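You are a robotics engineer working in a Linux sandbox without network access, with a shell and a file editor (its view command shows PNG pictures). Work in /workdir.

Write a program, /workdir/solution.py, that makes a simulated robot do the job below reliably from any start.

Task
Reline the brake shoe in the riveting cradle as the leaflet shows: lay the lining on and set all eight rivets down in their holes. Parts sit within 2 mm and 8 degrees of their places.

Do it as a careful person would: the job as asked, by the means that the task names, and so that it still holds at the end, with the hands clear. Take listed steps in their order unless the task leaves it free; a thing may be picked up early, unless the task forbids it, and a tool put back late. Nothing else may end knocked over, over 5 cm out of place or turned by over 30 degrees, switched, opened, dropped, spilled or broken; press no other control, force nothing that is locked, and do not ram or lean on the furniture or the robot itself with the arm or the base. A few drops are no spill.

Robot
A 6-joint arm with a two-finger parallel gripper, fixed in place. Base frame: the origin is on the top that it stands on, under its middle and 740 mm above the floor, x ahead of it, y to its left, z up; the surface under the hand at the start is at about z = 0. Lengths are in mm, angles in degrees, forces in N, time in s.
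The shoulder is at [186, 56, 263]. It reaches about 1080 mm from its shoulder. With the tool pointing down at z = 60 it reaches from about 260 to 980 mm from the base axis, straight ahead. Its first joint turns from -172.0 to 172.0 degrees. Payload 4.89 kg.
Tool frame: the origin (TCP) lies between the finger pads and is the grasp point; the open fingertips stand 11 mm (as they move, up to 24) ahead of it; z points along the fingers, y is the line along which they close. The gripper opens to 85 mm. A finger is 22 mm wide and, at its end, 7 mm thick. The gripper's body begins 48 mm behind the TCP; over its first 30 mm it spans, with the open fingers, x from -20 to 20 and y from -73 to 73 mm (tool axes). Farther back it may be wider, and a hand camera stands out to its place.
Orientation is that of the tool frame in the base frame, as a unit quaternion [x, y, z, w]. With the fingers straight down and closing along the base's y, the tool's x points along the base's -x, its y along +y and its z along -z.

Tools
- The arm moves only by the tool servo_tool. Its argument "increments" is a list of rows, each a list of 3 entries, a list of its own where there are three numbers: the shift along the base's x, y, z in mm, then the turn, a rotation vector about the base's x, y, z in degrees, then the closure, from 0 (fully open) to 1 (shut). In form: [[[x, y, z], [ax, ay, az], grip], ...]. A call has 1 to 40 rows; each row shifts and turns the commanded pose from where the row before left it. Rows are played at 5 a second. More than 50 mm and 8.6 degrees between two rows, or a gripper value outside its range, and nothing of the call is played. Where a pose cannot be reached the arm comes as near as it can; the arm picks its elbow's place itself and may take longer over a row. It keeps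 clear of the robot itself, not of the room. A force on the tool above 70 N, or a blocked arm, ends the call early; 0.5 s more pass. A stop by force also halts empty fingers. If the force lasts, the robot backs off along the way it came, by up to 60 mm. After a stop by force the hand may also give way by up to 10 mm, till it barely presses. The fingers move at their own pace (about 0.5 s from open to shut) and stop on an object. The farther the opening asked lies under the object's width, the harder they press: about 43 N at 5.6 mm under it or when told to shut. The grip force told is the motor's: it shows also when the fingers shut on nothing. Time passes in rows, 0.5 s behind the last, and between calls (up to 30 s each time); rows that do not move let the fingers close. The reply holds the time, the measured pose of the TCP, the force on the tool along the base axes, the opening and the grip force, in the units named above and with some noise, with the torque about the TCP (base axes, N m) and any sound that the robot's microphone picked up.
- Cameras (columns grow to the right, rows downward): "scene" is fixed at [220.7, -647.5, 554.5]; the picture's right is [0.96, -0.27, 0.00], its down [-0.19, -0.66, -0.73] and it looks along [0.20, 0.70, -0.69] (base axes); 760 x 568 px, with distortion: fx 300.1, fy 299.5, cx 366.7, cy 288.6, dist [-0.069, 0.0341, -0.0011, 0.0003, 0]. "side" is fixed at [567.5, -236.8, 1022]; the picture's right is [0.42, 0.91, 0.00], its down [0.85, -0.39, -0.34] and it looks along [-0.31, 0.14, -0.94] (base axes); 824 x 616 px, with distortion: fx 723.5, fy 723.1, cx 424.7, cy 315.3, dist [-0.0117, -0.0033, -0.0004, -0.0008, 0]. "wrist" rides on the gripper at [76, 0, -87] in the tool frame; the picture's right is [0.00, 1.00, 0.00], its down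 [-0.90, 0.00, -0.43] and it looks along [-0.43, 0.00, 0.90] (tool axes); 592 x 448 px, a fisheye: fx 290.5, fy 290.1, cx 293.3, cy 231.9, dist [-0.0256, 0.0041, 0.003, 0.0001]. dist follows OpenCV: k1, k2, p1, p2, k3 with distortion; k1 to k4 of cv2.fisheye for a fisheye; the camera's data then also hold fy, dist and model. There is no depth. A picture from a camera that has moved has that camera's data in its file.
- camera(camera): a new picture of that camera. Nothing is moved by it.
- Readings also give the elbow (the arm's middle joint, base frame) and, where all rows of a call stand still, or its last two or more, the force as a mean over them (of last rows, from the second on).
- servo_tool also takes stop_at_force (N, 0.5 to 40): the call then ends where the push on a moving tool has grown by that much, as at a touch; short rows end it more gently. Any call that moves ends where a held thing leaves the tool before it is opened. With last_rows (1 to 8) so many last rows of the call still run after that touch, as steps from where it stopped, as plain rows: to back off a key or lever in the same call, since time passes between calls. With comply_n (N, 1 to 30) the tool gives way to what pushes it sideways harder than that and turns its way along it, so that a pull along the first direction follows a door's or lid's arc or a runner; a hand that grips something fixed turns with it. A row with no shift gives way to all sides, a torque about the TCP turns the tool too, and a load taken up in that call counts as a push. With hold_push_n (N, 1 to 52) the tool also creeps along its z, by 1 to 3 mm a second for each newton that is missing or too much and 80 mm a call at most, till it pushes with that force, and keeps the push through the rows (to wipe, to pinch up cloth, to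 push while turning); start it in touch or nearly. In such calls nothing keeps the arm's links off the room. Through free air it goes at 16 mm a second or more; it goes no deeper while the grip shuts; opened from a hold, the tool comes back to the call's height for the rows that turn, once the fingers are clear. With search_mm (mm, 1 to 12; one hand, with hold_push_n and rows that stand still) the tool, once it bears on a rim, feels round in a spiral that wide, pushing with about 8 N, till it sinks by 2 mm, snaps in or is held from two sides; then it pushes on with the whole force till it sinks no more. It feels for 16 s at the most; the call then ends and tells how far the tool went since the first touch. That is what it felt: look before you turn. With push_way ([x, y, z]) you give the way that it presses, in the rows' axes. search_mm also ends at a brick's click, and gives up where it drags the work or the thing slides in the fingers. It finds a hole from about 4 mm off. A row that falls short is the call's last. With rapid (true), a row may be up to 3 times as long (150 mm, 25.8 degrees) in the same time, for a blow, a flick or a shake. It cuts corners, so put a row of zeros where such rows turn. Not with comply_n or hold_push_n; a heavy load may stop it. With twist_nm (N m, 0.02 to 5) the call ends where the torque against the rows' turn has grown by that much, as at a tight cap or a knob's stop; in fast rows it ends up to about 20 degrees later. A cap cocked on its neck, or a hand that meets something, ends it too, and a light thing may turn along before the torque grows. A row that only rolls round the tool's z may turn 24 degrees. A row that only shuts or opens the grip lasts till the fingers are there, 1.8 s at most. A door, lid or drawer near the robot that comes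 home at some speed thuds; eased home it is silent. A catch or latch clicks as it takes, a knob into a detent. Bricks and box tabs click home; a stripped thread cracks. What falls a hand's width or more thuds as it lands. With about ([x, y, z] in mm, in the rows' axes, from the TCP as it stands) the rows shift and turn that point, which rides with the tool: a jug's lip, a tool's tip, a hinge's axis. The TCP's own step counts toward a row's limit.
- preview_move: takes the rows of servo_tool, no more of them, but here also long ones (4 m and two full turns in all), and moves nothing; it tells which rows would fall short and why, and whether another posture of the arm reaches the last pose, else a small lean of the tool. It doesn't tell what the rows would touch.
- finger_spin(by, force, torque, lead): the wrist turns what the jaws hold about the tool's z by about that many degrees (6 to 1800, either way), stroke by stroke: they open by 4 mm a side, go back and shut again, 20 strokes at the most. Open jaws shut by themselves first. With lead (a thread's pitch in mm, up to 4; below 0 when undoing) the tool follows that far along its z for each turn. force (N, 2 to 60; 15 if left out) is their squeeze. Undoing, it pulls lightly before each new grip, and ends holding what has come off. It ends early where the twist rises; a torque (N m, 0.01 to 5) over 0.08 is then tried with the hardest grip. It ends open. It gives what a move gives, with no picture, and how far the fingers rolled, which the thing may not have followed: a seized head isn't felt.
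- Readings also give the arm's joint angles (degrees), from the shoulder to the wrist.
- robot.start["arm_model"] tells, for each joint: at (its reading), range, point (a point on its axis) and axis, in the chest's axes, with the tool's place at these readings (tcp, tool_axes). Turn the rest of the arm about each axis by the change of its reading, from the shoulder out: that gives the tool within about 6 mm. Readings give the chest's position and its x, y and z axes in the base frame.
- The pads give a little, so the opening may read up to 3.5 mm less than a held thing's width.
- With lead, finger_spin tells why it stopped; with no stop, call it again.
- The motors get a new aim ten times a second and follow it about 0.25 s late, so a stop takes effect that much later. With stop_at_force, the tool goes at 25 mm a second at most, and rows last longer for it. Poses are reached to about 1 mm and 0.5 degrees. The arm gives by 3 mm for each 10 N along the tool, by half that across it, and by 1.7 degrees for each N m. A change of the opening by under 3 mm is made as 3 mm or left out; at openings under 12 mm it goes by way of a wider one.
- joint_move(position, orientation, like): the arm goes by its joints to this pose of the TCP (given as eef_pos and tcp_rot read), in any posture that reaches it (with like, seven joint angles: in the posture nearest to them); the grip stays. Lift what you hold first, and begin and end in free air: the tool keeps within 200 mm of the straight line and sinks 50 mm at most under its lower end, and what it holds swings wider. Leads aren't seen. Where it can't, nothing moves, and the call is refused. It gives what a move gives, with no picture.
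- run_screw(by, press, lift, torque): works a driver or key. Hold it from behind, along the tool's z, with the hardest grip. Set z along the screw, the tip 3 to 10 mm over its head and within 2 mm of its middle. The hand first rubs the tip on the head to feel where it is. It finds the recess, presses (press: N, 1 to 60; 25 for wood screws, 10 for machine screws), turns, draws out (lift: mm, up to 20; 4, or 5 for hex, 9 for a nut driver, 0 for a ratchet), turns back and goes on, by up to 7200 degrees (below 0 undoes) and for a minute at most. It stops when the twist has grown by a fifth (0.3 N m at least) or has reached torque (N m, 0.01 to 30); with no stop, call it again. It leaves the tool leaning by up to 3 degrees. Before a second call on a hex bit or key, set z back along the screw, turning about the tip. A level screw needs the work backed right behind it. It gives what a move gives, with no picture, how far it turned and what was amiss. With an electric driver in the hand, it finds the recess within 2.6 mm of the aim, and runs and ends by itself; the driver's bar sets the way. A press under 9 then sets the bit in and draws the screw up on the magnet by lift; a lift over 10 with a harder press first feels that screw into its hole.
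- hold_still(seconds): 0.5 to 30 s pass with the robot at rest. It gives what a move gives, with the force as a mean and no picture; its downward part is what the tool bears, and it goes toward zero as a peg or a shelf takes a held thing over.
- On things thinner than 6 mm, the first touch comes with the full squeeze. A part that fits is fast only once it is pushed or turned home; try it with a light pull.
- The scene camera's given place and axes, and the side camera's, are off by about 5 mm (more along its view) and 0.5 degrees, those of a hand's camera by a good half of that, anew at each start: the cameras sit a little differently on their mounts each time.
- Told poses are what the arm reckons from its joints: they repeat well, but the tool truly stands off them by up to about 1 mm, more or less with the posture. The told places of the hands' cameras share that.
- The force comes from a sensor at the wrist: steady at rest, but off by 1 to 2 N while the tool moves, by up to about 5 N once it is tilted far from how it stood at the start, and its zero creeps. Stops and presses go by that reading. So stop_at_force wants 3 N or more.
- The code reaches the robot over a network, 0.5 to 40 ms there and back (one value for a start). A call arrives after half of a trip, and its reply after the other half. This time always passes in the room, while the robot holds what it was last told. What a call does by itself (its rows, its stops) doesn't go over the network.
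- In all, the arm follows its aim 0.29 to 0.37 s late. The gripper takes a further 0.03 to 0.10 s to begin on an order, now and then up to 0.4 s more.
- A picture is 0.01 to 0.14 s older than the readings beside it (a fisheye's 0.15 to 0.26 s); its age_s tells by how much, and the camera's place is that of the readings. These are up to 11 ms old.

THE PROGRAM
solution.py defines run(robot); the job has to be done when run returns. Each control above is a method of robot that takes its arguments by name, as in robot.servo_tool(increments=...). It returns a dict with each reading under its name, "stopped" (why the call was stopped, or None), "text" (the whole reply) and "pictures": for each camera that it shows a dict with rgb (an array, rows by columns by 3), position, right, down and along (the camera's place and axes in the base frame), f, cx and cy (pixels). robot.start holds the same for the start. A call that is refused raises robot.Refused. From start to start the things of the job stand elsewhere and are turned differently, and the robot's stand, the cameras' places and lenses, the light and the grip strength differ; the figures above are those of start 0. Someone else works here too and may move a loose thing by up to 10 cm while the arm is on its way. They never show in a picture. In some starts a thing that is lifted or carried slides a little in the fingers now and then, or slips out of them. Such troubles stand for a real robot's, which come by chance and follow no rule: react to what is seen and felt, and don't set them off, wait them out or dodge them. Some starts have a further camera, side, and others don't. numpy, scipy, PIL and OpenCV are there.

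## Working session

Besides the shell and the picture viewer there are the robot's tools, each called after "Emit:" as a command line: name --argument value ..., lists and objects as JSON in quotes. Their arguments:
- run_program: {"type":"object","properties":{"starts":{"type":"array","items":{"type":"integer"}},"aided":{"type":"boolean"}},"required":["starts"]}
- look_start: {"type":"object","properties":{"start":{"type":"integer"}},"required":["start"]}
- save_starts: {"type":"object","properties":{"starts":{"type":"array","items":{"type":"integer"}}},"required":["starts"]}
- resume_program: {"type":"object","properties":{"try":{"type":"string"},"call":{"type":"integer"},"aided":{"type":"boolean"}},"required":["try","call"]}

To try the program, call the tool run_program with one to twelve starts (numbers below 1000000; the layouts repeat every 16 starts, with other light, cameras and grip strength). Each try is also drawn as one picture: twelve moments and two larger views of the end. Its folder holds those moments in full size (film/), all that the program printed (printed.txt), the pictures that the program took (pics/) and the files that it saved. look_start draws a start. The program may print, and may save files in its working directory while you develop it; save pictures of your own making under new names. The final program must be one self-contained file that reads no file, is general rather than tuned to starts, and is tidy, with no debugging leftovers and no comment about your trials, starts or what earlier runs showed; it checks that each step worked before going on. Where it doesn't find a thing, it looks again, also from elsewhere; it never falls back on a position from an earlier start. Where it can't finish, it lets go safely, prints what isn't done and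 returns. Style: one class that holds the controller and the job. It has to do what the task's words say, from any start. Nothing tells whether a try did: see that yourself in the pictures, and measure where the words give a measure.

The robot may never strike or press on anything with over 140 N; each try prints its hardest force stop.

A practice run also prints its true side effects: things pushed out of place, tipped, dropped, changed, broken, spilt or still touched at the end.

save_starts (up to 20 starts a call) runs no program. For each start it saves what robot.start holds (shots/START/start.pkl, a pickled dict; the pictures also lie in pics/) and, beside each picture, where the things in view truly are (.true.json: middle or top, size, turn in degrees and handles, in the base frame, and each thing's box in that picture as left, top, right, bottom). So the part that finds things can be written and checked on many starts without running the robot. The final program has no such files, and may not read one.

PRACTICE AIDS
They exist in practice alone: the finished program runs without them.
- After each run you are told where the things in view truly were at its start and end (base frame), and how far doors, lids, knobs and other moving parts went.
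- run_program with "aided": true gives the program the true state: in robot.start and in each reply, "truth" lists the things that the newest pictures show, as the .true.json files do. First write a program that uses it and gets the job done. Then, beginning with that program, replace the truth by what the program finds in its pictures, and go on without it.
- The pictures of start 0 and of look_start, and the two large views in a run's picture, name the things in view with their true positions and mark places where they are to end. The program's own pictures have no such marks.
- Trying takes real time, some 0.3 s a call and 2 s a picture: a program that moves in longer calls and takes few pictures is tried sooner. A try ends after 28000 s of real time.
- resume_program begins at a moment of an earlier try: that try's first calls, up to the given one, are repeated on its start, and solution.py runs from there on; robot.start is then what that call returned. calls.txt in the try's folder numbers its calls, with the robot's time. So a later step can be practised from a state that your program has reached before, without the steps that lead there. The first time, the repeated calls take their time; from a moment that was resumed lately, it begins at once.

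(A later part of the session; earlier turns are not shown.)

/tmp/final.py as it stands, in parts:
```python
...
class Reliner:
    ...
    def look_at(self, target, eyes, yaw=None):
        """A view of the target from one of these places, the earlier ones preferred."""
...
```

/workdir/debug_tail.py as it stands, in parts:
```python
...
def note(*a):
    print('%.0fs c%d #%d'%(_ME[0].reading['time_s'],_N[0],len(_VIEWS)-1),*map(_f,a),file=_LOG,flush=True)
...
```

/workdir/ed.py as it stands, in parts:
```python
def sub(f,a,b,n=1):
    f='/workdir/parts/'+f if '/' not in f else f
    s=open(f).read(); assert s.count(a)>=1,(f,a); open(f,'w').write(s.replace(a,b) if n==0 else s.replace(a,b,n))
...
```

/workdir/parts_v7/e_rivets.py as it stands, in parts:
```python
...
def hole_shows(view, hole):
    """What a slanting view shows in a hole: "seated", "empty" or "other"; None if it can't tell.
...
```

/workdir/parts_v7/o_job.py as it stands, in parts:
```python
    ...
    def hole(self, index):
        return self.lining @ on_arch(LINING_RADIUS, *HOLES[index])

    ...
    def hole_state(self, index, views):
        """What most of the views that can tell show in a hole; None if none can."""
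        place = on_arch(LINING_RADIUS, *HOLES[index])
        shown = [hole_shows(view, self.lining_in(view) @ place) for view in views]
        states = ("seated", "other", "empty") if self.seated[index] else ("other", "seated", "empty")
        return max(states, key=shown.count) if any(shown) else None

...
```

```bash
cd /workdir && sed -n 985,1410p solution.py
```

```text
        self.robot = robot
        self.reading = robot.start
        self.aim = self.pose()
        self.opening = FULL_OPENING
        self.held = None
        self.told_mount = inverse(self.aim) @ camera_pose(robot.start["pictures"]["wrist"])
        self.mount = self.told_mount
        self.cradle = self.lining = self.leaflet = self.depot = None
        self.boards = []
        self.rivets = []
        self.doubts = []
        self.attempt, self.mishaps = self.aim, []
        self.searches = self.lap = 0
        self.lining_laid = False
        self.seated = [False] * len(HOLES)

    # ------------------------------------------------------------ moving

    def pose(self):
        pose = shift(*self.reading["eef_pos"])
        pose[:3, :3] = Rotation.from_quat(self.reading["tcp_rot"]).as_matrix()
        return pose

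    def flipped(self):
        return self.reading["joint angles"][5] < 0

    def joints(self):
        return joints_of(self.aim[None], self.flipped())[0]

    def lag(self):
        """What has to be added to an aim nearby for the hand to get there."""
        return self.aim @ inverse(self.pose())

    def rows(self, poses):
        grip = float(np.clip(1 - self.opening / FULL_OPENING, 0, 1))
        steps = map(difference, [self.aim, *poses[:-1]], poses)
        return [[move.tolist(), spin.tolist(), grip] for move, spin in steps]

    def play(self, poses, rest=1, **guard):
        """Run through the poses, a row each. Tell whether a touch ended a guarded move."""
        poses = list(poses) + [poses[-1]] * rest
        for first in range(0, len(poses), 40):
            part = poses[first:first + 40]
            try:
                self.reading = self.robot.servo_tool(increments=self.rows(part), **guard)
            except self.robot.Refused as refusal:
                raise Trouble(f"a move was refused: {refusal}") from refusal
            move, spin = map(np.linalg.norm, difference(part[-1], self.pose()))
            stopped, astray = self.reading["stopped"], move > 6 or spin > 3
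            short = "out of reach" in self.reading["text"]
            self.aim = self.pose() if stopped or astray or short else part[-1]
            if self.held and self.reading["opening"] < self.held.width / 5:
                self.doubts.append(self.aim[:3, 3])
                self.held = None
                raise Trouble("a part slipped out of the fingers")
            if stopped and guard or "hold_push_n" in guard:
                return True
            if stopped or astray or short and (spin > 1.2 or guard and move > 1.5):
                raise Trouble(stopped or "the arm fell short of its aim")
        return False

    def line(self, goal, step=15.0, **guard):
        return self.play(between(self.aim, goal, step, 6.0), **guard)

    def feel_round(self):
        """Press the held part down and feel round in a spiral till it sinks."""
        self.play([self.aim], rest=2, hold_push_n=10, search_mm=4, push_way=[0, 0, -1])
        self.aim = self.pose()

    def grip(self, opening):
        self.opening = opening
        self.play([self.aim], rest=3)
        return self.reading["opening"]

    def let_go(self, opening, way):
        self.held = None
        self.grip(opening)
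        self.line(shift(*way * 32) @ self.aim, 8)

    def solids(self):
        """Everything known to stand on the bench."""
        solids = [part for rivet in self.rivets for part in rivet_solids(rivet.pose)]
        solids += [part for board in self.boards for part in board_solids(*board)]
        if self.cradle is not None:
            solids += cradle_solids(self.cradle)
        if self.lining is not None:
            solids += arch_solids(self.lining, LINING_RADIUS)
        if self.leaflet is not None:
            return solids + leaflet_solids(self.leaflet)
        return solids + [upright_solid(np.eye(4), (-900, 900), (-900, 900), UNKNOWN_HEIGHT)]

    def distance(self, points):
        """How far points are from the bench and its things."""
        distance = points[..., 2].copy()
        for obstacle in self.solids():
            np.minimum(distance, solid_distance(points, obstacle), out=distance)
        return distance

    def room(self, poses, spheres):
        """For each pose, the least distance of the spheres from the bench and its things."""
        points = carry(poses.reshape(-1, 4, 4), spheres[:, :3])
        return (self.distance(points) - spheres[:, 3]).min(1).reshape(poses.shape[:-2])

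    def arm_room(self, joints, spheres):
        """For each posture, the room left to the robot itself, and between wrist and things."""
        wrists = self.distance(arm_of(joints)[2]).min(1) - WRIST_RADIUS
        return np.minimum(body_room(joints, spheres), wrists)

    def bulk(self):
        """The hand and what it holds, as spheres."""
        if self.held:
            return np.vstack([hand_spheres(self.held.width), self.held.spheres()])
        return np.vstack([hand_spheres(self.reading["opening"]), hand_spheres(self.opening)])

    def effort(self, ways):
        """A cost for each run of poses, with the wrist plain and flipped.

        Far from here, leaning or cramped costs more; so does flipping with a part in the hand,
        and so does whatever is like an attempt that went wrong.
        """
        costs, burden = [], lean_of(ways[:, 0]) / 5
        for mishap in self.mishaps:
            change = inverse(mishap) @ ways[:, 0]
            near = np.linalg.norm(change[:, :3, 3], axis=1) < 45
            burden += 4 * (near & (change[:, 0, 0] > 0.8))
        for flipped in (False, True):
            joints = joints_of(ways.reshape(-1, 4, 4), flipped)
            body = self.arm_room(joints, hand_spheres(30)).reshape(ways.shape[:2]).min(1)
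            cost = (np.abs(joints[::ways.shape[1]] - self.joints()).max(1) / 60
                    + burden + np.maximum(15 - body, 0) / 4 + 3 * np.maximum(-body, 0)
                    + (flipped != self.flipped()) * (10 if self.held else 1))
            costs.append(np.where(body > -8, cost, np.inf))
        return np.array(costs)

    def draw_back(self):
        """Take the hand away from the things, and then from the robot's body, if it is close."""
        self.opening = self.opening if self.held else max(self.opening, RELEASE_OPENING)
        spheres = self.bulk()
        with suppress(Trouble):
            poses = np.array([self.aim, self.aim @ shift(z=-30), shift(z=30) @ self.aim])
            room = self.room(poses, spheres)
            if room[0] < 15:
                self.line(poses[room.argmax()], 8)
        with suppress(Trouble):
            if body_room(self.joints()[None], spheres)[0] < 0:
                steps = product((0, -18, 18), repeat=3)
                poses = np.array([shift(*step) @ self.aim for step in steps])
                body = body_room(joints_of(poses, self.flipped()), spheres)
                self.line(poses[np.minimum(body, self.room(poses, spheres)).argmax()], 8)

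    def in_reach(self, poses):
        """Ask the robot whether it can run through these poses."""
        try:
            reply = self.robot.preview_move(increments=self.rows(poses))
        except self.robot.Refused:
            return False
        return "fall short" not in reply["text"]

    def route(self, goal, beyond=()):
        """Poses to a posture, and on through those beyond, clear of everything; or None."""
        start, spheres = self.joints(), self.bulk()

        def rooms(joints):
            return np.array([self.room(arm_of(joints)[0], spheres).min(),
                             self.arm_room(joints, spheres).min()])

        @cache
        def free(here, there):
            return (rooms(sweep(here, there, 3)) >= least).all()

        def length(stops):
            places = arm_of(np.array(stops))[0][:, :3, 3]
            return np.linalg.norm(np.diff(places, axis=0), axis=1).sum()

        least = np.minimum(rooms(np.array([start, goal])) - 2, (15.0, 0.0))
        if rooms(goal[None])[0] < 0:
            return None
        outs, backs = perches(start), perches(goal)
        paths = [[outs[0], out, back, backs[0], *map(tuple, beyond)]
                 for out, back in product(outs, backs)]
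        for stops in sorted(paths, key=length):
            legs = [leg for leg in pairwise(stops) if leg[0] != leg[1]]
            if all(free(*leg) for leg in legs[::-1]):
                postures = [posture for leg in legs for posture in (*sweep(*leg), leg[1])]
                return arm_of(np.array(postures or [goal]))[0]
        return None

    def flip(self):
        """Turn the wrist over, well above the bench; tell whether there was room for that."""
        now = self.joints()
        for swing in sorted(range(-60, 61, 15), key=abs):
            stops = np.c_[[now[0] + swing] * 2, WRIST_FLIP, [np.clip(now[5], -120, 120)] * 2]
            first, last = stops[::-1] if self.flipped() else stops
            roomy = self.room(arm_of(sweep(first, last))[0], self.bulk()).min() > 45
            if roomy and (poses := self.route(first, [last])) is not None:
                self.play(poses)
                return True
        return False

    def travel(self, ways, costs=0.0):
        """Go to the start of the cheapest run of poses that the arm can do; give its number."""
        ways = np.array(ways)
        starts = np.array([joints_of(ways[:, 0], flipped) for flipped in (False, True)])
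        costs = costs + np.zeros((2, len(ways)))
        for _ in range(14):
            totals = costs + self.effort(ways)
            choice = np.unravel_index(totals.argmin(), totals.shape)
            if not np.isfinite(totals[choice]):
                break
            if choice[0] != self.flipped():
                if not self.flip():
                    costs[choice[0]] = np.inf
                continue
            poses = self.route(starts[choice])
            if poses is not None:
                few = poses[::-(len(poses) // 30 + 1)][::-1]
                if self.in_reach([*few, *ways[choice[1], 1:]]):
                    self.attempt = ways[choice[1], 0]
                    self.play(poses)
                    return choice[1]
            costs[np.abs(starts - starts[choice]).max(2) < 20] += 1.5
            costs[choice] = np.inf
        raise Trouble("the arm finds no free way")

    # ------------------------------------------------------------ looking

    def look(self):
        picture = self.robot.camera(camera="wrist")["pictures"]["wrist"]
        hand = camera_pose(picture) @ inverse(self.told_mount)
        return View(picture, hand, self.mount, self.reading["opening"])

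    def look_at(self, target, eyes, yaw=None):
        """A view of the target from one of these places, the earlier ones preferred."""
        outward = unit((target - SHOULDER) * (1, 1, 0))
        places = [(rank + out / 15 + up / 15, eye + out * outward + up * UP)
                  for rank, eye in enumerate(eyes) for out, up in ((0, 0), (40, 0), (80, 30))]
        turns = [hand_pose((0, 0, 0), spin + (yaw or 0), lean)
                 for spin in range(0, 360, 20) for lean in (0, 12, 24, -12, -24)]
        poses, costs = [], []
        for (cost, eye), pose in product(places, turns):
            sight = unit(target - eye) @ pose[:3, :3]
            aside = np.degrees(np.arccos(np.clip(sight @ BEST_SIGHT, -1, 1)))
            if aside < 22:
                poses.append(shift(*eye - pose[:3, :3] @ self.mount[:3, 3]) @ pose)
                askew = 0 if yaw is None else abs(wrap(heading(-pose[:3, 0]) - yaw)) / 5
                costs.append(cost + aside / 8 + askew)
        poses = np.array(poses)
        costs = np.where(self.room(poses, self.bulk()) > 15, costs, np.inf)
        self.travel(poses[:, None], costs)
        return self.look()

    def look_down(self, places, height, openings=()):
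        """Views from above these places of the cradle's frame; those out of reach are left out."""
        views, yaw = [], heading(self.cradle[:3, 1])
        for index, (along, across) in enumerate(places):
            eye = carry(self.cradle, (along, across, height - SHOE_CROWN))
            target = carry(self.cradle, (along, across + height / 8, -SHOE_CROWN))
            if openings:
                self.opening = openings[index]
            with suppress(Trouble):
                views.append(self.look_at(target, [eye], yaw))
        return views

    def look_around(self, point, distance, count=2):
        """Views of a point from well-separated directions."""
        views = []
        for _ in range(count):
            ways = [(turn(z=spin) @ turn(y=slant))[:3, 2]
                    for slant in (20, 35) for spin in range(0, 360, 60)] + [UP]
            ways = [way for way in ways if all(
                way @ unit(view.camera[:3, 3] - point) < 0.88 for view in views)]
            ways.sort(key=lambda way: -way @ unit(carry(self.aim, self.mount[:3, 3]) - point))
            with suppress(Trouble):
                views.append(self.look_at(point, [point + distance * way for way in ways]))
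        return views

    def calibrate(self, views):
        """Find how the camera sits on the hand from where the views show the finger pads."""
        sights = []
        for view in map(copy, views):
            view.hand, view.free = np.eye(4), view.lens
            sights.append((view, pad_outline(view.opening)))
        error = best_nudge(sights[-3:], np.eye(4), (9, 9, 9, 0, 0, 0), 1.0)
        error, support = fit(sights, error, (3, 3, 3, 0.2, 0.2, 0.2))
        if support < 0.4:
            raise Trouble("the finger pads are not made out")
        self.mount = inverse(error) @ self.mount
        for view in views:
            view.remount(self.mount)

    def find_cradle(self):
        """Look from high up, from one side after another, till the cradle shows."""
        views = []
        for bearing in (0, 35, -35, 70, -70):
            pose = turn(z=bearing) @ hand_pose((400, 0, 380), 0)
            with suppress(Trouble):
                self.travel([[pose]], [[0.0], [np.inf]])
                views.append(self.look())
                cradle, match = locate(views, cradle_pattern(), np.array([250.0, 0.0]), 520)
                if match > 0.7:
                    if cradle[:2, 1] @ (cradle[:2, 3] - SHOULDER[:2]) < 0:
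                        cradle = cradle @ turn(z=180)
                    self.cradle = cradle @ shift(z=SHOE_CROWN)
                    return views
        raise Trouble("the cradle is not found")

    def fit_cradle(self, views, span):
        """Place the cradle anew, taking it to be off by so many mm at most."""
        sights = [(view, cradle_outline()) for view in views]
        guess = best_nudge(sights, self.cradle, (span, span, 0, 0, 0, span / 2), 1.5)
        cradle, support = fit(sights, guess, (2, 2, 1, 0, 0, 1))
        if support < 0.4:
            raise Trouble("the cradle is not made out")
        self.cradle = cradle

    def map_bench(self, views):
        """Place the leaflet and the boards."""
        centre = self.cradle[:3, 3]
        leaflet, match = locate(views, leaflet_pattern(), centre, 350, 360)
        if match < 0.6:
            raise Trouble("the leaflet is not found")
        self.leaflet, self.boards = leaflet, []
        for half, bushes in ((RIVET_BOARD_HALF, BUSHES), (LINING_BOARD_HALF, ())):
            board, match = locate(views, board_pattern(half, bushes), centre, 420,
                                  360 if bushes else 180, [known[0] for known in self.boards])
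            if match > 0.6:
                outline = rigid_outline(rectangle(*half, BOARD_TOP))
                sights = [(view, outline) for view in best_views(views, board[:3, 3], 3)]
                board = fit(sights, board, (4, 4, 0, 0, 0, 3), (6, 4, 3, 2))[0]
                self.boards.append((board, half, bushes))

    def grounds_at(self, point):
        """The heights of what a rivet can rest on near this place."""
        tops = [(board, half, BOARD_TOP) for board, half, _ in self.boards]
        tops.append((self.cradle, CRADLE_BASE[:2], CRADLE_BASE[2]))
        for pose, half, top in tops:
            beyond = (np.abs(carry(inverse(pose), point)[:2]) - half).max()
            if beyond < 10:
                return [top] if beyond < -10 else [0.0, top]
        return [0.0]

    def note_rivets(self, views, centre, reach, close):
        """Replace what is known of the loose rivets in a square by what the views show there.

        Close views also show rivets that lean on something or lie on the cradle.
        """
        def inside(point):
            return np.abs(point[:2] - centre[:2]).max() < reach and best_views(views, point)

        def on_bench(point):
            along, across, _ = carry(inverse(self.leaflet), point)
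            in_cradle = np.abs(carry(inverse(self.cradle), point)[:2]) < (108, 33)
            return across < (4 if abs(along) < LEAFLET_HALF[0] else 190) and not in_cradle.all()

        def judged(new):
            """The better of a find and what was known there; None for one that isn't credible."""
            place = new.pose[:3, 3]
            centred = close and np.linalg.norm((place - centre)[:2]) < 40
            sunk = self.distance(carry(new.pose, [(0, 0, -HEAD_THICK / 2)]))[0] < -2
            if sunk or centred and new.score < DUBIOUS_RIVET and not self.lap:
                return None
            new.sure = centred or new.score > FAIR_RIVET and (close or new.pose[2, 2] > 0.9)
            for old in known:
                if np.linalg.norm(old.pose[:3, 3] - place) < 5:
                    new.misses = old.misses
                    return old if old.sure and not new.sure else new
            return new

        known, self.rivets = self.rivets, []
        for index in np.flatnonzero(self.seated):
            views = without_rivet(views, self.hole(index) @ shift(z=-2))
        found = [rivet_near(views, spot, self.grounds_at(spot))
                 for spot in filter(on_bench, brass_spots(views, centre, reach))]
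        if close and len(views) > 1:
            rest = views
            for rivet in sift_rivets(views, found):
                rest = without_rivet(rest, rivet.pose) if rivet.score > FAIR_RIVET else rest
            points = [point for point in brass_bulks(rest, centre, reach)
                      if -7 < self.distance(point[None])[0] < 22
                      and len(best_views(rest, point)) > 1]
            leaning = [rivet_anyhow(best_views(rest, point), point) for point in points[:3]]
            found += [(pose, 0.9 * score) for pose, score in leaning]
        found = [rivet for rivet in map(judged, sift_rivets(views, found)) if rivet]
        self.rivets = found + [old for old in known if not inside(old.pose[:3, 3]) and all(
            np.linalg.norm(old.pose[:3, 3] - new.pose[:3, 3]) > 12 for new in found)]

    def survey_rivets(self, variant):
        """Search the whole bench for loose rivets; each variant looks from other places."""
        self.opening = FULL_OPENING
        near, far = ((-85, 10), (20, -110), (-130, 60))[variant % 3]
        alongs = np.array([-290, -150, -30, 90, 200, 300, 400]) - 35 * (variant % 3)
        views = self.look_down(list(zip(alongs, cycle((near, far)))), 290)
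        if len(views) < 3:
            raise Trouble("the bench cannot be looked over")
        self.map_bench(views)
        self.note_rivets(views, self.cradle[:3, 3], 540, False)

    def search_on(self):
        """Look for more rivets: twice over the whole bench, then closely, a part at a time."""
        self.lap, step = divmod(self.searches, len(SEARCH_PLACES) + 2)
        self.searches += 1
        if self.lap > 2:
            raise Trouble("no further rivet is found")
        if step < 2:
            self.survey_rivets(2 * self.lap + step)
        else:
            along, across = SEARCH_PLACES[step - 2]
            self.search_near(carry(self.cradle, (along - 40 * self.lap, across, 0)))

    def search_near(self, point):
        """Look closely round a place, and note the rivets that are loose or seated there."""
        along, across, _ = np.abs(carry(inverse(self.cradle), point))
        on_cradle = along < 115 and across < 45
        self.opening = FULL_OPENING
        views = self.look_around(np.r_[point[:2], 90 if on_cradle else 15], 210, 3)
        if along < 200 and across < 130:
            for index in range(len(HOLES)):
                state = self.hole_state(index, views)
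                self.seated[index] = state == "seated" if state else self.seated[index]
        self.note_rivets(views, point, 130, True)

    # ------------------------------------------------------------ handling

    def take(self, grasp, part, widths, run_up, way):
        """Go down round a part, shut the fingers on it and lift it this way."""
        self.line(grasp @ shift(z=-run_up))
```

```bash
cd /workdir && sed -n 1410,1825p solution.py
```

```text
        self.line(grasp @ shift(z=-run_up))
        self.line(self.lag() @ grasp, 4, stop_at_force=8)
        if np.linalg.norm(difference(self.pose(), grasp)[0]) > 3:
            raise Trouble("the fingers met something on the way to a part")
        opening, width = self.opening, self.grip(0.0)
        if not widths[0] < width < widths[1]:
            self.grip(opening)
            raise Trouble("the part is not between the fingers")
        self.held = Held(inverse(grasp) @ part, width)
        self.line(shift(*way * 35) @ self.aim, 8)

    def present(self, plan):
        """Bring the held part before a place; the plan gives the ways there and their costs.

        Gives the hand's goal and, if a rivet was made out in the fingers, the view of it.
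        """
        for _ in range(3):
            ways, costs = plan()
            goal = ways[self.travel(ways, costs)][1]
            if not self.held.is_rivet():
                break
            view = self.look()
            seen, match = held_rivet(view, self.held.pose)
            move, spin = difference(self.held.pose, seen)
            if match < 0.25:
                break
            better, self.held.pose = goal @ self.held.pose @ inverse(seen), seen
            if (np.linalg.norm(move) < 1.5 and np.linalg.norm(spin) < 6
                    and self.room(better[None], hand_spheres(RELEASE_OPENING))[0] > -3):
                return better, view
        return goal, None

    def resting_ways(self):
        """Ways to put the held part where the lining lay at first, a rivet as upright as may be.

        Where the fingers stand out beyond the part, it is let go just above the board.
        """
        places = [(self.depot @ turn(z=yaw), 0) for yaw in (0, 180)]
        if self.held.is_rivet():
            rests = ((RIVET_LENGTH, 0, 0), (LYING_HEIGHT + 1, LYING_TILT, 25), (8.5, 120, 40),
                     (1, 180, 60))
            places = [
                (self.depot @ shift(along, 0, height - LINING_RISE) @ turn(z=yaw) @ turn(y=tilt)
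                 @ turn(z=spin), cost) for along in (0, 45, -45) for height, tilt, cost in rests
                for yaw in range(0, 360 if tilt % 180 else 1, 30) for spin in range(0, 360, 20)]
        goals, costs = map(np.array, zip(*[
            (shift(z=lift) @ place @ inverse(self.held.pose), cost + 9 * lift)
            for place, cost in places for lift in (0, 5, 12)]))
        free = lean_of(goals) < 65
        free[free] = self.room(goals[free], hand_spheres(self.held.width + 12)) > 0
        return np.stack([shift(z=40) @ goals, goals], 1), np.where(free, costs, np.inf)

    def put_aside(self):
        """Put the held part down in the open, to be taken anew."""
        goal = self.present(self.resting_ways)[0]
        self.line(shift(z=12) @ goal)
        self.line(self.lag() @ shift(z=-1) @ goal, 2, stop_at_force=5)
        self.doubts.append(carry(goal, self.held.pose[:3, 3]))
        self.let_go(self.held.width + 12, -goal[:3, 2])

    # ------------------------------------------------------------ the lining

    def fit_lining(self, views, guess, spans):
        """The lining's pose near a guess, or None if the views don't show it there."""
        sights = [(view, lining_outline()) for view in views]
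        lining, support = fit(sights, best_nudge(sights, guess, spans, 2.0), (3, 3, 3, 2, 3, 3))
        return lining if support > 0.5 else None

    def find_lining(self, views=()):
        """Find the lining in these views or, failing that, in new ones from above."""
        for places in ((), ((270, 0), (0, -40), (-130, 30), (-270, -20)),
                       ((-400, -90), (-220, 40), (-100, -90), (20, 40), (150, -90))):
            views = self.look_down(places, 330) if places else views
            lining, support = loose_lining(views, self.cradle) if views else (None, 0.0)
            if support > 0.55:
                self.lining = lining
                return
        raise Trouble("the lining is not found")

    def bed(self):
        return self.cradle @ shift(z=LINING_THICK)

    def laying_way(self, held, start):
        """The hand's poses from abreast of a place, along the cradle's axis, down on the shoe."""
        along = np.clip(carry(inverse(self.cradle), start[:3, 3])[0], -230, 230)
        stops = (along, CARRY_HEIGHT), (along / 2, CARRY_HEIGHT), (0, CARRY_HEIGHT), (0, -4)
        return [self.bed() @ shift(x, 0, z) @ inverse(held) for x, z in stops]

    def pick_lining(self):
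        """Take the lining by its crown, after a last look from above it."""
        lining, self.opening = self.lining, LINING_OPENING
        lining = lining @ turn(z=180 * (lining[:3, 0] @ self.cradle[:3, 0] < 0))
        kinds = list(product((0, 8, -8, 20, -20), (0, 6, -6), (0, 180)))
        holds = np.array([lining_hold(*kind) for kind in kinds])
        grasps = lining @ inverse(holds)
        costs = (self.effort(np.array([self.laying_way(held, lining) for held in holds]))
                 + np.abs(kinds) @ (0.1, 1, 0) + self.crowding(grasps, LINING_OPENING) / 4)
        choice = self.travel(np.stack([grasps @ shift(z=-75), grasps], 1), costs)
        lining, self.lining = self.fit_lining([self.look()], lining, (6, 6, 6, 0, 0, 2)), None
        if lining is None:
            raise Trouble("the lining is no longer where it was")
        self.depot = lining if self.depot is None else self.depot
        self.take(lining @ inverse(holds[choice]), lining, LINING_WIDTHS, 30, UP)

    def lay_lining(self):
        """Lower the lining between the cradle's guides till the shoe bears it."""
        spins = turn(z=0), turn(z=180)
        ways = [self.laying_way(self.held.pose @ spin, self.aim) for spin in spins]
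        choice = self.travel(ways, (0.0, 10.0))
        self.held.pose = self.held.pose @ spins[choice]
        self.line(ways[choice][-2], 35)
        view = self.look()
        lining = self.fit_lining([view], view.hand @ self.held.pose, (14, 0, 8, 0, 14, 0))
        if lining is None:
            self.put_aside()
            raise Trouble("the lining is not made out in the hand")
        self.held.pose = inverse(view.hand) @ lining
        goal = self.bed() @ inverse(self.held.pose)
        self.line(shift(z=20) @ goal, 6)
        self.line(self.lag() @ shift(z=-1.5) @ goal, 2.5, stop_at_force=6)
        for searches_left in (2, 1, 0):
            if self.pose()[2, 3] - goal[2, 3] < 2:
                return self.let_go(LINING_OPENING, UP)
            if searches_left:
                self.feel_round()
        self.line(shift(z=25) @ self.aim, 8)
        raise Trouble("the lining does not go down between its guides")

    def look_over_cradle(self):
        self.opening = FULL_OPENING
        return [self.look_at(self.cradle[:3, 3], [carry(self.cradle, (along, 40, 190))])
                for along in (-50, 50)]

    def check_lining(self):
        """Make sure that the lining lies on the shoe, between the guides."""
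        seen = [self.fit_lining([view], self.bed(), (6, 6, 8, 0, 0, 2))
                for view in self.look_over_cradle()]
        offsets = [np.r_[difference(np.eye(4), inverse(self.bed()) @ lining)]
                   for lining in seen if lining is not None]
        if not offsets or (np.abs(np.mean(offsets, 0)) > LINING_PLAY).any():
            raise Trouble("the lining does not lie on the shoe")
        self.lining, self.lining_laid = self.bed() @ nudge(np.mean(offsets, 0)), True

    def place_lining(self):
        if not self.held:
            self.doubts = []
            if self.lining is None:
                self.find_lining()
            self.pick_lining()
        self.lay_lining()
        self.check_lining()

    # ------------------------------------------------------------ the rivets

    def hole(self, index):
        return self.lining @ on_arch(LINING_RADIUS, *HOLES[index])

    def lining_in(self, view):
        """Where a view shows the laid lining, which has some play; its cradle stands loose."""
        sights = [(view, lining_outline())]
        lining, support = fit(sights, self.lining, (1, 1, 1, 0.2, 0.2, 0.2))
        if support < 0.65:
            guess = best_nudge(sights, self.lining, (9, 9, 0, 0, 0, 4.5), 1.5)
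            pushed = fit(sights, guess, (1, 1, 1, 0.2, 0.2, 1))
            lining, support = pushed if pushed[1] > support + 0.1 else (lining, support)
        return lining if support > 0.4 else self.lining

    def hole_state(self, index, views):
        """What most of the views that can tell show in a hole; None if none can."""
        place = on_arch(LINING_RADIUS, *HOLES[index])
        shown = [hole_shows(view, self.lining_in(view) @ place) for view in views]
        states = ("seated", "other", "empty") if self.seated[index] else ("other", "seated", "empty")
        return max(states, key=shown.count) if any(shown) else None

    def setting_ways(self, index, held=None):
        """For each turn about a hole: the hand's poses before and in it, and what depth costs."""
        hole, held = self.hole(index), self.held.pose if held is None else held
        depths = np.arange(SET_DEPTH + 2, 12.4, -0.25)
        goals = np.array([[hole @ turn(z=spin) @ shift(z=RIVET_LENGTH - depth) @ inverse(held)
                           for depth in depths] for spin in range(0, 360, 15)])
        free = self.room(goals, hand_spheres(RELEASE_OPENING)) > 0.3
        deepest = free.argmax(1)
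        goals = goals[np.arange(len(goals)), deepest]
        ways = np.stack([shift(*hole[:3, 2] * (SET_DEPTH + 12)) @ goals, goals], 1)
        short = np.maximum(SET_DEPTH - depths[deepest], 0)
        return ways, np.where(free.any(1), 5 * short + short ** 2, np.inf)

    def crowding(self, grasps, opening, slack=0.0):
        """What it costs that the open hand comes close to things on its way to these grasps.

        At the way's end, where it stops at a touch, it may be thought to graze them by the slack.
        """
        passing = np.stack([grasps @ shift(z=-back) for back in (0, 14, 30)], 1)
        room = self.room(passing, hand_spheres(opening))
        free, least = (room + (slack, 0, 0) > 0.5).all(1), room.min(1)
        costs = np.maximum(7 - least, 0) ** 2 / 3 + 8 * np.maximum(0.5 - least, 0)
        return np.where(free, costs, np.inf)

    def head_grips(self, rivet, index):
        """Grasps of a rivet's head, their openings, and their costs with its setting counted in."""
        tilt = np.degrees(np.arccos(np.clip(rivet[2, 2], -1, 1)))
        level = shift(*rivet[:3, 3]) @ turn(z=heading(rivet[:3, 2])) @ turn(y=tilt)
        grasps, costs = [], []
        for held in rivet_holds(tilt):
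            turned = np.array([level @ turn(z=spin) @ inverse(held) for spin in range(0, 360, 10)])
            picking = np.where(lean_of(turned) < 45, self.crowding(turned, PICK_OPENING), np.inf)
            setting = np.zeros(2)
            if np.isfinite(picking).any():
                ways, depth_costs = self.setting_ways(index, held)
                setting = (self.effort(ways) + depth_costs).min(1)
                setting = np.minimum(setting, min(setting.min() + 10, 40 + held[2, 2] * 10))
            grasps += list(turned)
            costs.append(picking + setting[:, None])
        return np.array(grasps), np.full(len(grasps), PICK_OPENING), np.hstack(costs)

    def any_grips(self, rivet):
        """The best grasps that at least serve to move a rivet, their openings and their costs."""
        grasps, openings, costs = pinches(rivet)
        tips = np.array([(x, y, fingertip(16), 0) for x in (-11, 11) for y in (-10, 10)])
        costs[self.room(grasps, tips) < -GRAZE - 2] = np.inf
        for opening in np.unique(openings):
            these = (openings == opening) & np.isfinite(costs)
            costs[these] += self.crowding(grasps[these], opening, GRAZE)
        these = np.isfinite(costs)
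        grasps, openings, costs = grasps[these], openings[these], costs[these]
        best = np.argsort(costs + self.effort(grasps[:, None] @ shift(z=-25)).min(0))[:400]
        return grasps[best], openings[best], costs[best]

    def choose_rivet(self, index):
        """The next rivet. One on the cradle is in the way; one that lies suits an outer hole."""
        def trouble(rivet):
            place, upright = rivet.pose[:3, 3], rivet.pose[2, 2]
            blocking = np.linalg.norm(place - self.hole(index)[:3, 3]) < 25
            return (rivet.misses + max(0.65 - rivet.score, 0) * 5 + (upright < -0.7)
                    + (upright < 0.7) * (1.5 if index < 4 else -0.2) - 4 * (place[2] > 50)
                    - 20 * blocking + np.linalg.norm(place[:2] - self.aim[:2, 3]) / 5000)

        while not self.rivets or not (rivet := min(self.rivets, key=trouble)).sure:
            if self.rivets:
                self.search_near(rivet.pose[:3, 3])
                self.rivets = [other for other in self.rivets if other is not rivet]
            else:
                self.search_on()
        return rivet

    def pick_rivet(self, rivet, index):
        """Take a rivet by its head, for this hole; where that can't be, move it into the open."""
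        self.rivets.remove(rivet)
        grasps, openings, costs = self.head_grips(rivet.pose, index)
        awkward = rivet.misses > 1 or not np.isfinite(costs).any()
        if awkward:
            grasps, openings, costs = self.any_grips(rivet.pose)
        self.rivets.append(rivet)
        self.opening, rivet.misses, rivet.sure = PICK_OPENING, rivet.misses + 1, False
        if not len(grasps):
            raise Trouble("a rivet lies where the fingers cannot take it")
        choice = self.travel(np.stack([grasps @ shift(z=-55), grasps], 1), costs)
        view = self.look()
        pose = settle_rivet([view], rivet.pose)
        match, moved = rivet_match([view], pose[None], "shine")[0], difference(rivet.pose, pose)
        self.doubts.append(pose[:3, 3])
        if match < (0.3 if rivet.misses > 1 else 0.5) or np.linalg.norm(moved[0]) > 4:
            raise Trouble("a rivet is not as it was seen")
        grasp, self.opening = pose @ inverse(rivet.pose) @ grasps[choice], openings[choice]
        drawn = np.array([shift(*pose[:3, 2] * way) @ grasp for way in (20, 35)])
        lengthwise = pose[2, 2] > 0.5 and self.room(drawn, hand_spheres(16)).min() > 2
        self.take(grasp, pose, RIVET_WIDTHS, 16, pose[:3, 2] if lengthwise else -grasp[:3, 2])
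        self.doubts.pop()
        self.rivets.remove(rivet)
        if awkward or abs(self.held.width - 2 * HEAD_RADIUS) > 2:
            self.held.tries = 0

    def set_rivet(self, index):
        """Put the held rivet's shank into a hole as far as the fingers allow; let it drop home."""
        self.held.tries -= 1
        goal, view = self.present(partial(self.setting_ways, index))
        if view is None:
            raise Trouble("the rivet is not made out in the hand")
        correction = self.lining_in(view) @ inverse(self.lining)
        hole, goal = correction @ self.hole(index), correction @ goal
        axis, side = hole[:3, 2], goal[:3, 1]
        depth = -carry(inverse(hole) @ goal @ self.held.pose, (0, 0, -RIVET_LENGTH))[2]
        self.line(shift(*axis * (depth - 2)) @ goal, 6)
        lag = self.lag()
        for count, offset in enumerate(PECKS @ [np.cross(side, axis), side]):
            aim = lag @ shift(*offset) @ goal
            if count:
                height = (self.aim[:3, 3] - aim[:3, 3]) @ axis + 3
                self.play([shift(*axis * 3) @ self.aim, shift(*axis * height) @ aim])
            self.line(aim, 2.5, stop_at_force=10)
            if (self.pose()[:3, 3] - goal[:3, 3]) @ axis < 1.8 + 0.2 * count:
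                return self.let_go(RELEASE_OPENING, axis)
        self.line(shift(*axis * depth) @ self.aim, 8)
        self.doubts.append(hole[:3, 3])
        raise Trouble("a rivet does not go into its hole")

    def press_rivet(self, index):
        """Press a rivet that sticks in its hole down with shut fingertips; stir it if cocked."""
        hole, self.opening = self.hole(index), 0.0
        goals = np.array([hole @ shift(z=fingertip(0) + 0.5) @ turn(z=spin) @ turn(y=180)
                          for spin in range(0, 360, 15)])
        ways = np.stack([goals @ shift(z=-25), goals], 1)
        free = self.room(goals, hand_spheres(0)) > 0
        above, goal = ways[self.travel(ways, np.where(free, 0.0, np.inf))]
        for _ in range(3):
            self.line(goal, 2.5, stop_at_force=10)
            if (self.pose()[:3, 3] - goal[:3, 3]) @ hole[:3, 2] < 2:
                break
            self.play([self.aim @ shift(*point) for point in (*ring(3.5, 1.2, 12), (0, 0, 1.2))])
        self.opening = RELEASE_OPENING
        self.line(above @ shift(z=-8), 8)

    def inspect_hole(self, index):
        """What a close, slanting look shows in a hole."""
        hole, eye = self.hole(index), carry(self.aim, self.mount[:3, 3])
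        eyes = [carry(hole @ turn(z=spin) @ turn(y=28), (0, 0, 185)) for spin in range(0, 360, 45)]
        eyes.sort(key=lambda place: np.linalg.norm(place - eye))
        self.opening = 50.0
        state = self.hole_state(index, [self.look_at(hole[:3, 3], eyes[1:])])
        return state

    def check_rivet(self, index, views):
        """Make sure that a rivet's head is down on its seat; press it down if it sticks."""
        state = self.hole_state(index, views)
        self.seated[index] = False
        self.doubts.append(self.hole(index)[:3, 3])
        if state != "seated":
            state = self.inspect_hole(index) or self.inspect_hole(index)
        if state == "other":
            self.press_rivet(index)
            state = self.hole_state(index, [self.look()])
            state = state if state == "seated" else self.inspect_hole(index)
        if state != "seated":
            raise Trouble("a rivet is not down in its hole")
        self.seated[index] = True
        self.doubts.pop()

    def place_rivet(self, index):
        if not self.held:
            while self.doubts:
                self.search_near(self.doubts.pop())
            if self.seated[index]:
                return
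            self.pick_rivet(self.choose_rivet(index), index)
        if not self.held.tries:
            self.put_aside()
            raise Trouble("a rivet had to be put down again")
        self.set_rivet(index)
        self.check_rivet(index, [self.look()])

    # ------------------------------------------------------------ the whole job

    def get_bearings(self):
        """Find the cradle, the camera's place on the hand, the other things and the lining."""
        self.line(shift(z=max(385 - self.aim[2, 3], 0)) @ self.aim, 40)
        views = self.find_cradle()
        views += self.look_down(((270, -20), (0, -20), (-250, -20)), 400, (60, 35, 20))
        self.calibrate(views)
        self.fit_cradle(best_views(views, self.cradle[:3, 3], 3), 12)
        self.map_bench(views)
        self.opening = FULL_OPENING
        self.find_lining(views)
        self.fit_cradle(self.look_down([(0, -20)], 290), 3)

    def place_rivets(self):
        """Set the rivets that are lacking, the inner ones first, and look the whole over."""
        for index in range(len(HOLES)):
            self.persist(partial(self.place_rivet, index), 16)
        views = self.look_over_cradle()
        for index in range(len(HOLES)):
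            self.check_rivet(index, views)

    def persist(self, step, tries):
        """Do a step; after trouble, draw the hand back and try again."""
        for left in range(tries - 1, -1, -1):
            try:
                return step()
            except Trouble:
                self.mishaps.append(self.attempt)
                self.draw_back()
                if not left:
                    raise

    def clear_off(self):
        """Put down whatever is held, and take the hand away from the work."""
        with suppress(Trouble):
            if self.held:
                self.put_aside()
        with suppress(Trouble):
            if self.held:
                self.line(shift(z=-self.aim[2, 3]) @ self.aim, 5, stop_at_force=5)
                self.let_go(FULL_OPENING, UP)
        with suppress(Trouble):
            if self.room(self.aim[None], self.bulk())[0] < 60 and self.leaflet is not None:
                self.look_down([(0, -20)], 330)

    def run(self):
        try:
            self.persist(self.get_bearings, 3)
            self.persist(self.place_lining, 8)
            self.persist(self.place_rivets, 2)
        except Trouble as trouble:
            print(f"Stopped: {trouble}.")
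        self.clear_off()
        if not self.lining_laid:
            print("Not done: the lining is not on the shoe.")
        if not all(self.seated):
            print(f"Not done: {self.seated.count(False)} of the eight rivets are not set.")


def run(robot):
    Reliner(robot).run()
```

```bash
cd /workdir && grep -n "states = " -A2 parts/o_job.py && grep -n "def inspect_hole" -A12 parts/o_job.py && head -8 parts/e_rivets.py && tail -5 parts/d_models.py && cat final.py && cat ed.py
```

```text
186:        states = ("seated", "other", "empty") if self.seated[index] else ("other", "seated", "empty")
187-        return max(states, key=shown.count) if any(shown) else None
188-
332:    def inspect_hole(self, index):
333-        """What a close, slanting look shows in a hole."""
334-        hole, eye = self.hole(index), carry(self.aim, self.mount[:3, 3])
335-        eyes = [carry(hole @ turn(z=spin) @ turn(y=28), (0, 0, 185)) for spin in range(0, 360, 45)]
336-        eyes.sort(key=lambda place: np.linalg.norm(place - eye))
337-        self.opening = 50.0
338-        state = self.hole_state(index, [self.look_at(hole[:3, 3], eyes[1:])])
339-        note("seat again", index, state, hole_shows.last)
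340-        return state
341-
342-    def check_rivet(self, index, views):
343-        """Make sure that a rivet's head is down on its seat; press it down if it sticks."""
344-        state = self.hole_state(index, views)


@dataclass(eq=False)
class Rivet:
    """A loose rivet: its pose, how clearly it was seen, and how often the hand missed it."""
    pose: np.ndarray
    score: float
    sure: bool = False


def rivet_solids(pose):
    return [solid(pose @ shift(z=-HEAD_THICK / 2), (0, 0, HEAD_THICK / 2), HEAD_RADIUS),
            solid(pose @ shift(z=-RIVET_LENGTH / 2), (0, 0, RIVET_LENGTH / 2), SHANK_RADIUS)]
"""build the program without its development notes"""
import ast,glob,re,sys
src=''.join(open(f).read() for f in sorted(glob.glob('/workdir/parts/[a-z]_*.py')))
drop=set()
for n in ast.walk(ast.parse(src)):
    if isinstance(n,ast.Expr) and isinstance(n.value,ast.Call) and getattr(n.value.func,'id','') in('note','note_truth') or isinstance(n,ast.Assign) and ast.unparse(n.targets[0]) in('self.cost','hole_shows.last'):
        drop|=set(range(n.lineno,n.end_lineno+1))
out=''.join(l for i,l in enumerate(src.splitlines(True),1) if i not in drop)
tree=ast.parse(out); open(sys.argv[1],'w').write(out)
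loads={n.id for n in ast.walk(tree) if isinstance(n,ast.Name) and isinstance(n.ctx,ast.Load)}|{n.attr for n in ast.walk(tree) if isinstance(n,ast.Attribute) and isinstance(n.ctx,ast.Load)}
for n in ast.walk(tree):
    if isinstance(n,(ast.FunctionDef,ast.ClassDef)) and n.name not in loads and not n.name.startswith('__'): print('unused def',n.name)
    if isinstance(n,ast.alias) and (n.asname or n.name) not in loads: print('unused import',n.name)
    if isinstance(n,ast.Attribute) and isinstance(n.ctx,ast.Store) and n.attr not in loads: print('unused attr',n.attr)
    if isinstance(n,ast.FunctionDef):
        L={m.id for m in ast.walk(n) if isinstance(m,ast.Name) and isinstance(m.ctx,ast.Load)}
        for m in ast.walk(n):
            if isinstance(m,ast.Name) and isinstance(m.ctx,ast.Store) and m.id not in L and m.id!='_': print('unused local',n.name,m.id)
        for a in n.args.args:
            if a.arg not in L and a.arg!='self': print('unused arg',n.name,a.arg)
for n in tree.body:
    if isinstance(n,ast.Assign):
        for m in ast.walk(n.targets[0]):
            if isinstance(m,ast.Name) and m.id not in loads: print('unused const',m.id)
for i,l in enumerate(out.splitlines(),1):
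    if len(l)>100: print('long',i,len(l),l.strip()[:50])
print(len(out.splitlines()),'lines')
def sub(f,a,b,n=1):
    f='/workdir/parts/'+f if '/' not in f else f
    s=open(f).read(); assert s.count(a)>=1,(f,a); open(f,'w').write(s.replace(a,b) if n==0 else s.replace(a,b,n))
def cut(f,a,b,new):
    f='/workdir/parts/'+f if '/' not in f else f
    s=open(f).read(); i=s.index(a); j=s.index(b,i) if b else len(s); open(f,'w').write(s[:i]+new+s[j:])
```

```bash
cd /workdir && python3 - <<'E'
from ed import *
sub('o_job.py','''        states = ("seated", "other", "empty") if self.seated[index] else ("other", "seated", "empty")
        return max(states, key=shown.count) if any(shown) else None
''','''        states = ("seated", "other") if self.seated[index] else ("other", "seated")
        return max((*states, "empty"), key=shown.count) if any(shown) else None
''')
sub('o_job.py','''        state = self.hole_state(index, [self.look_at(hole[:3, 3], eyes[1:])])
        note("seat again", index, state, hole_shows.last)
        return state
''','''        return self.hole_state(index, [self.look_at(hole[:3, 3], eyes[1:])])
''')
sub('e_rivets.py','''

@dataclass(eq=False)
class Rivet:''','''

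# ---------------------------------------------------------------- finding rivets

@dataclass(eq=False)
class Rivet:''')
E
python3 final.py solution.py && python3 -m py_compile solution.py && grep -n "note\b\|note(\|open(\|truth\|imwrite\|pickle" solution.py; cp solution.py final_v1.py; md5sum solution.py
```

```text
1822 lines
1397:        """Look closely round a place, and note the rivets that are loose or seated there."""
5a19e94ae446caf63f3491e624b3b409  solution.py
```

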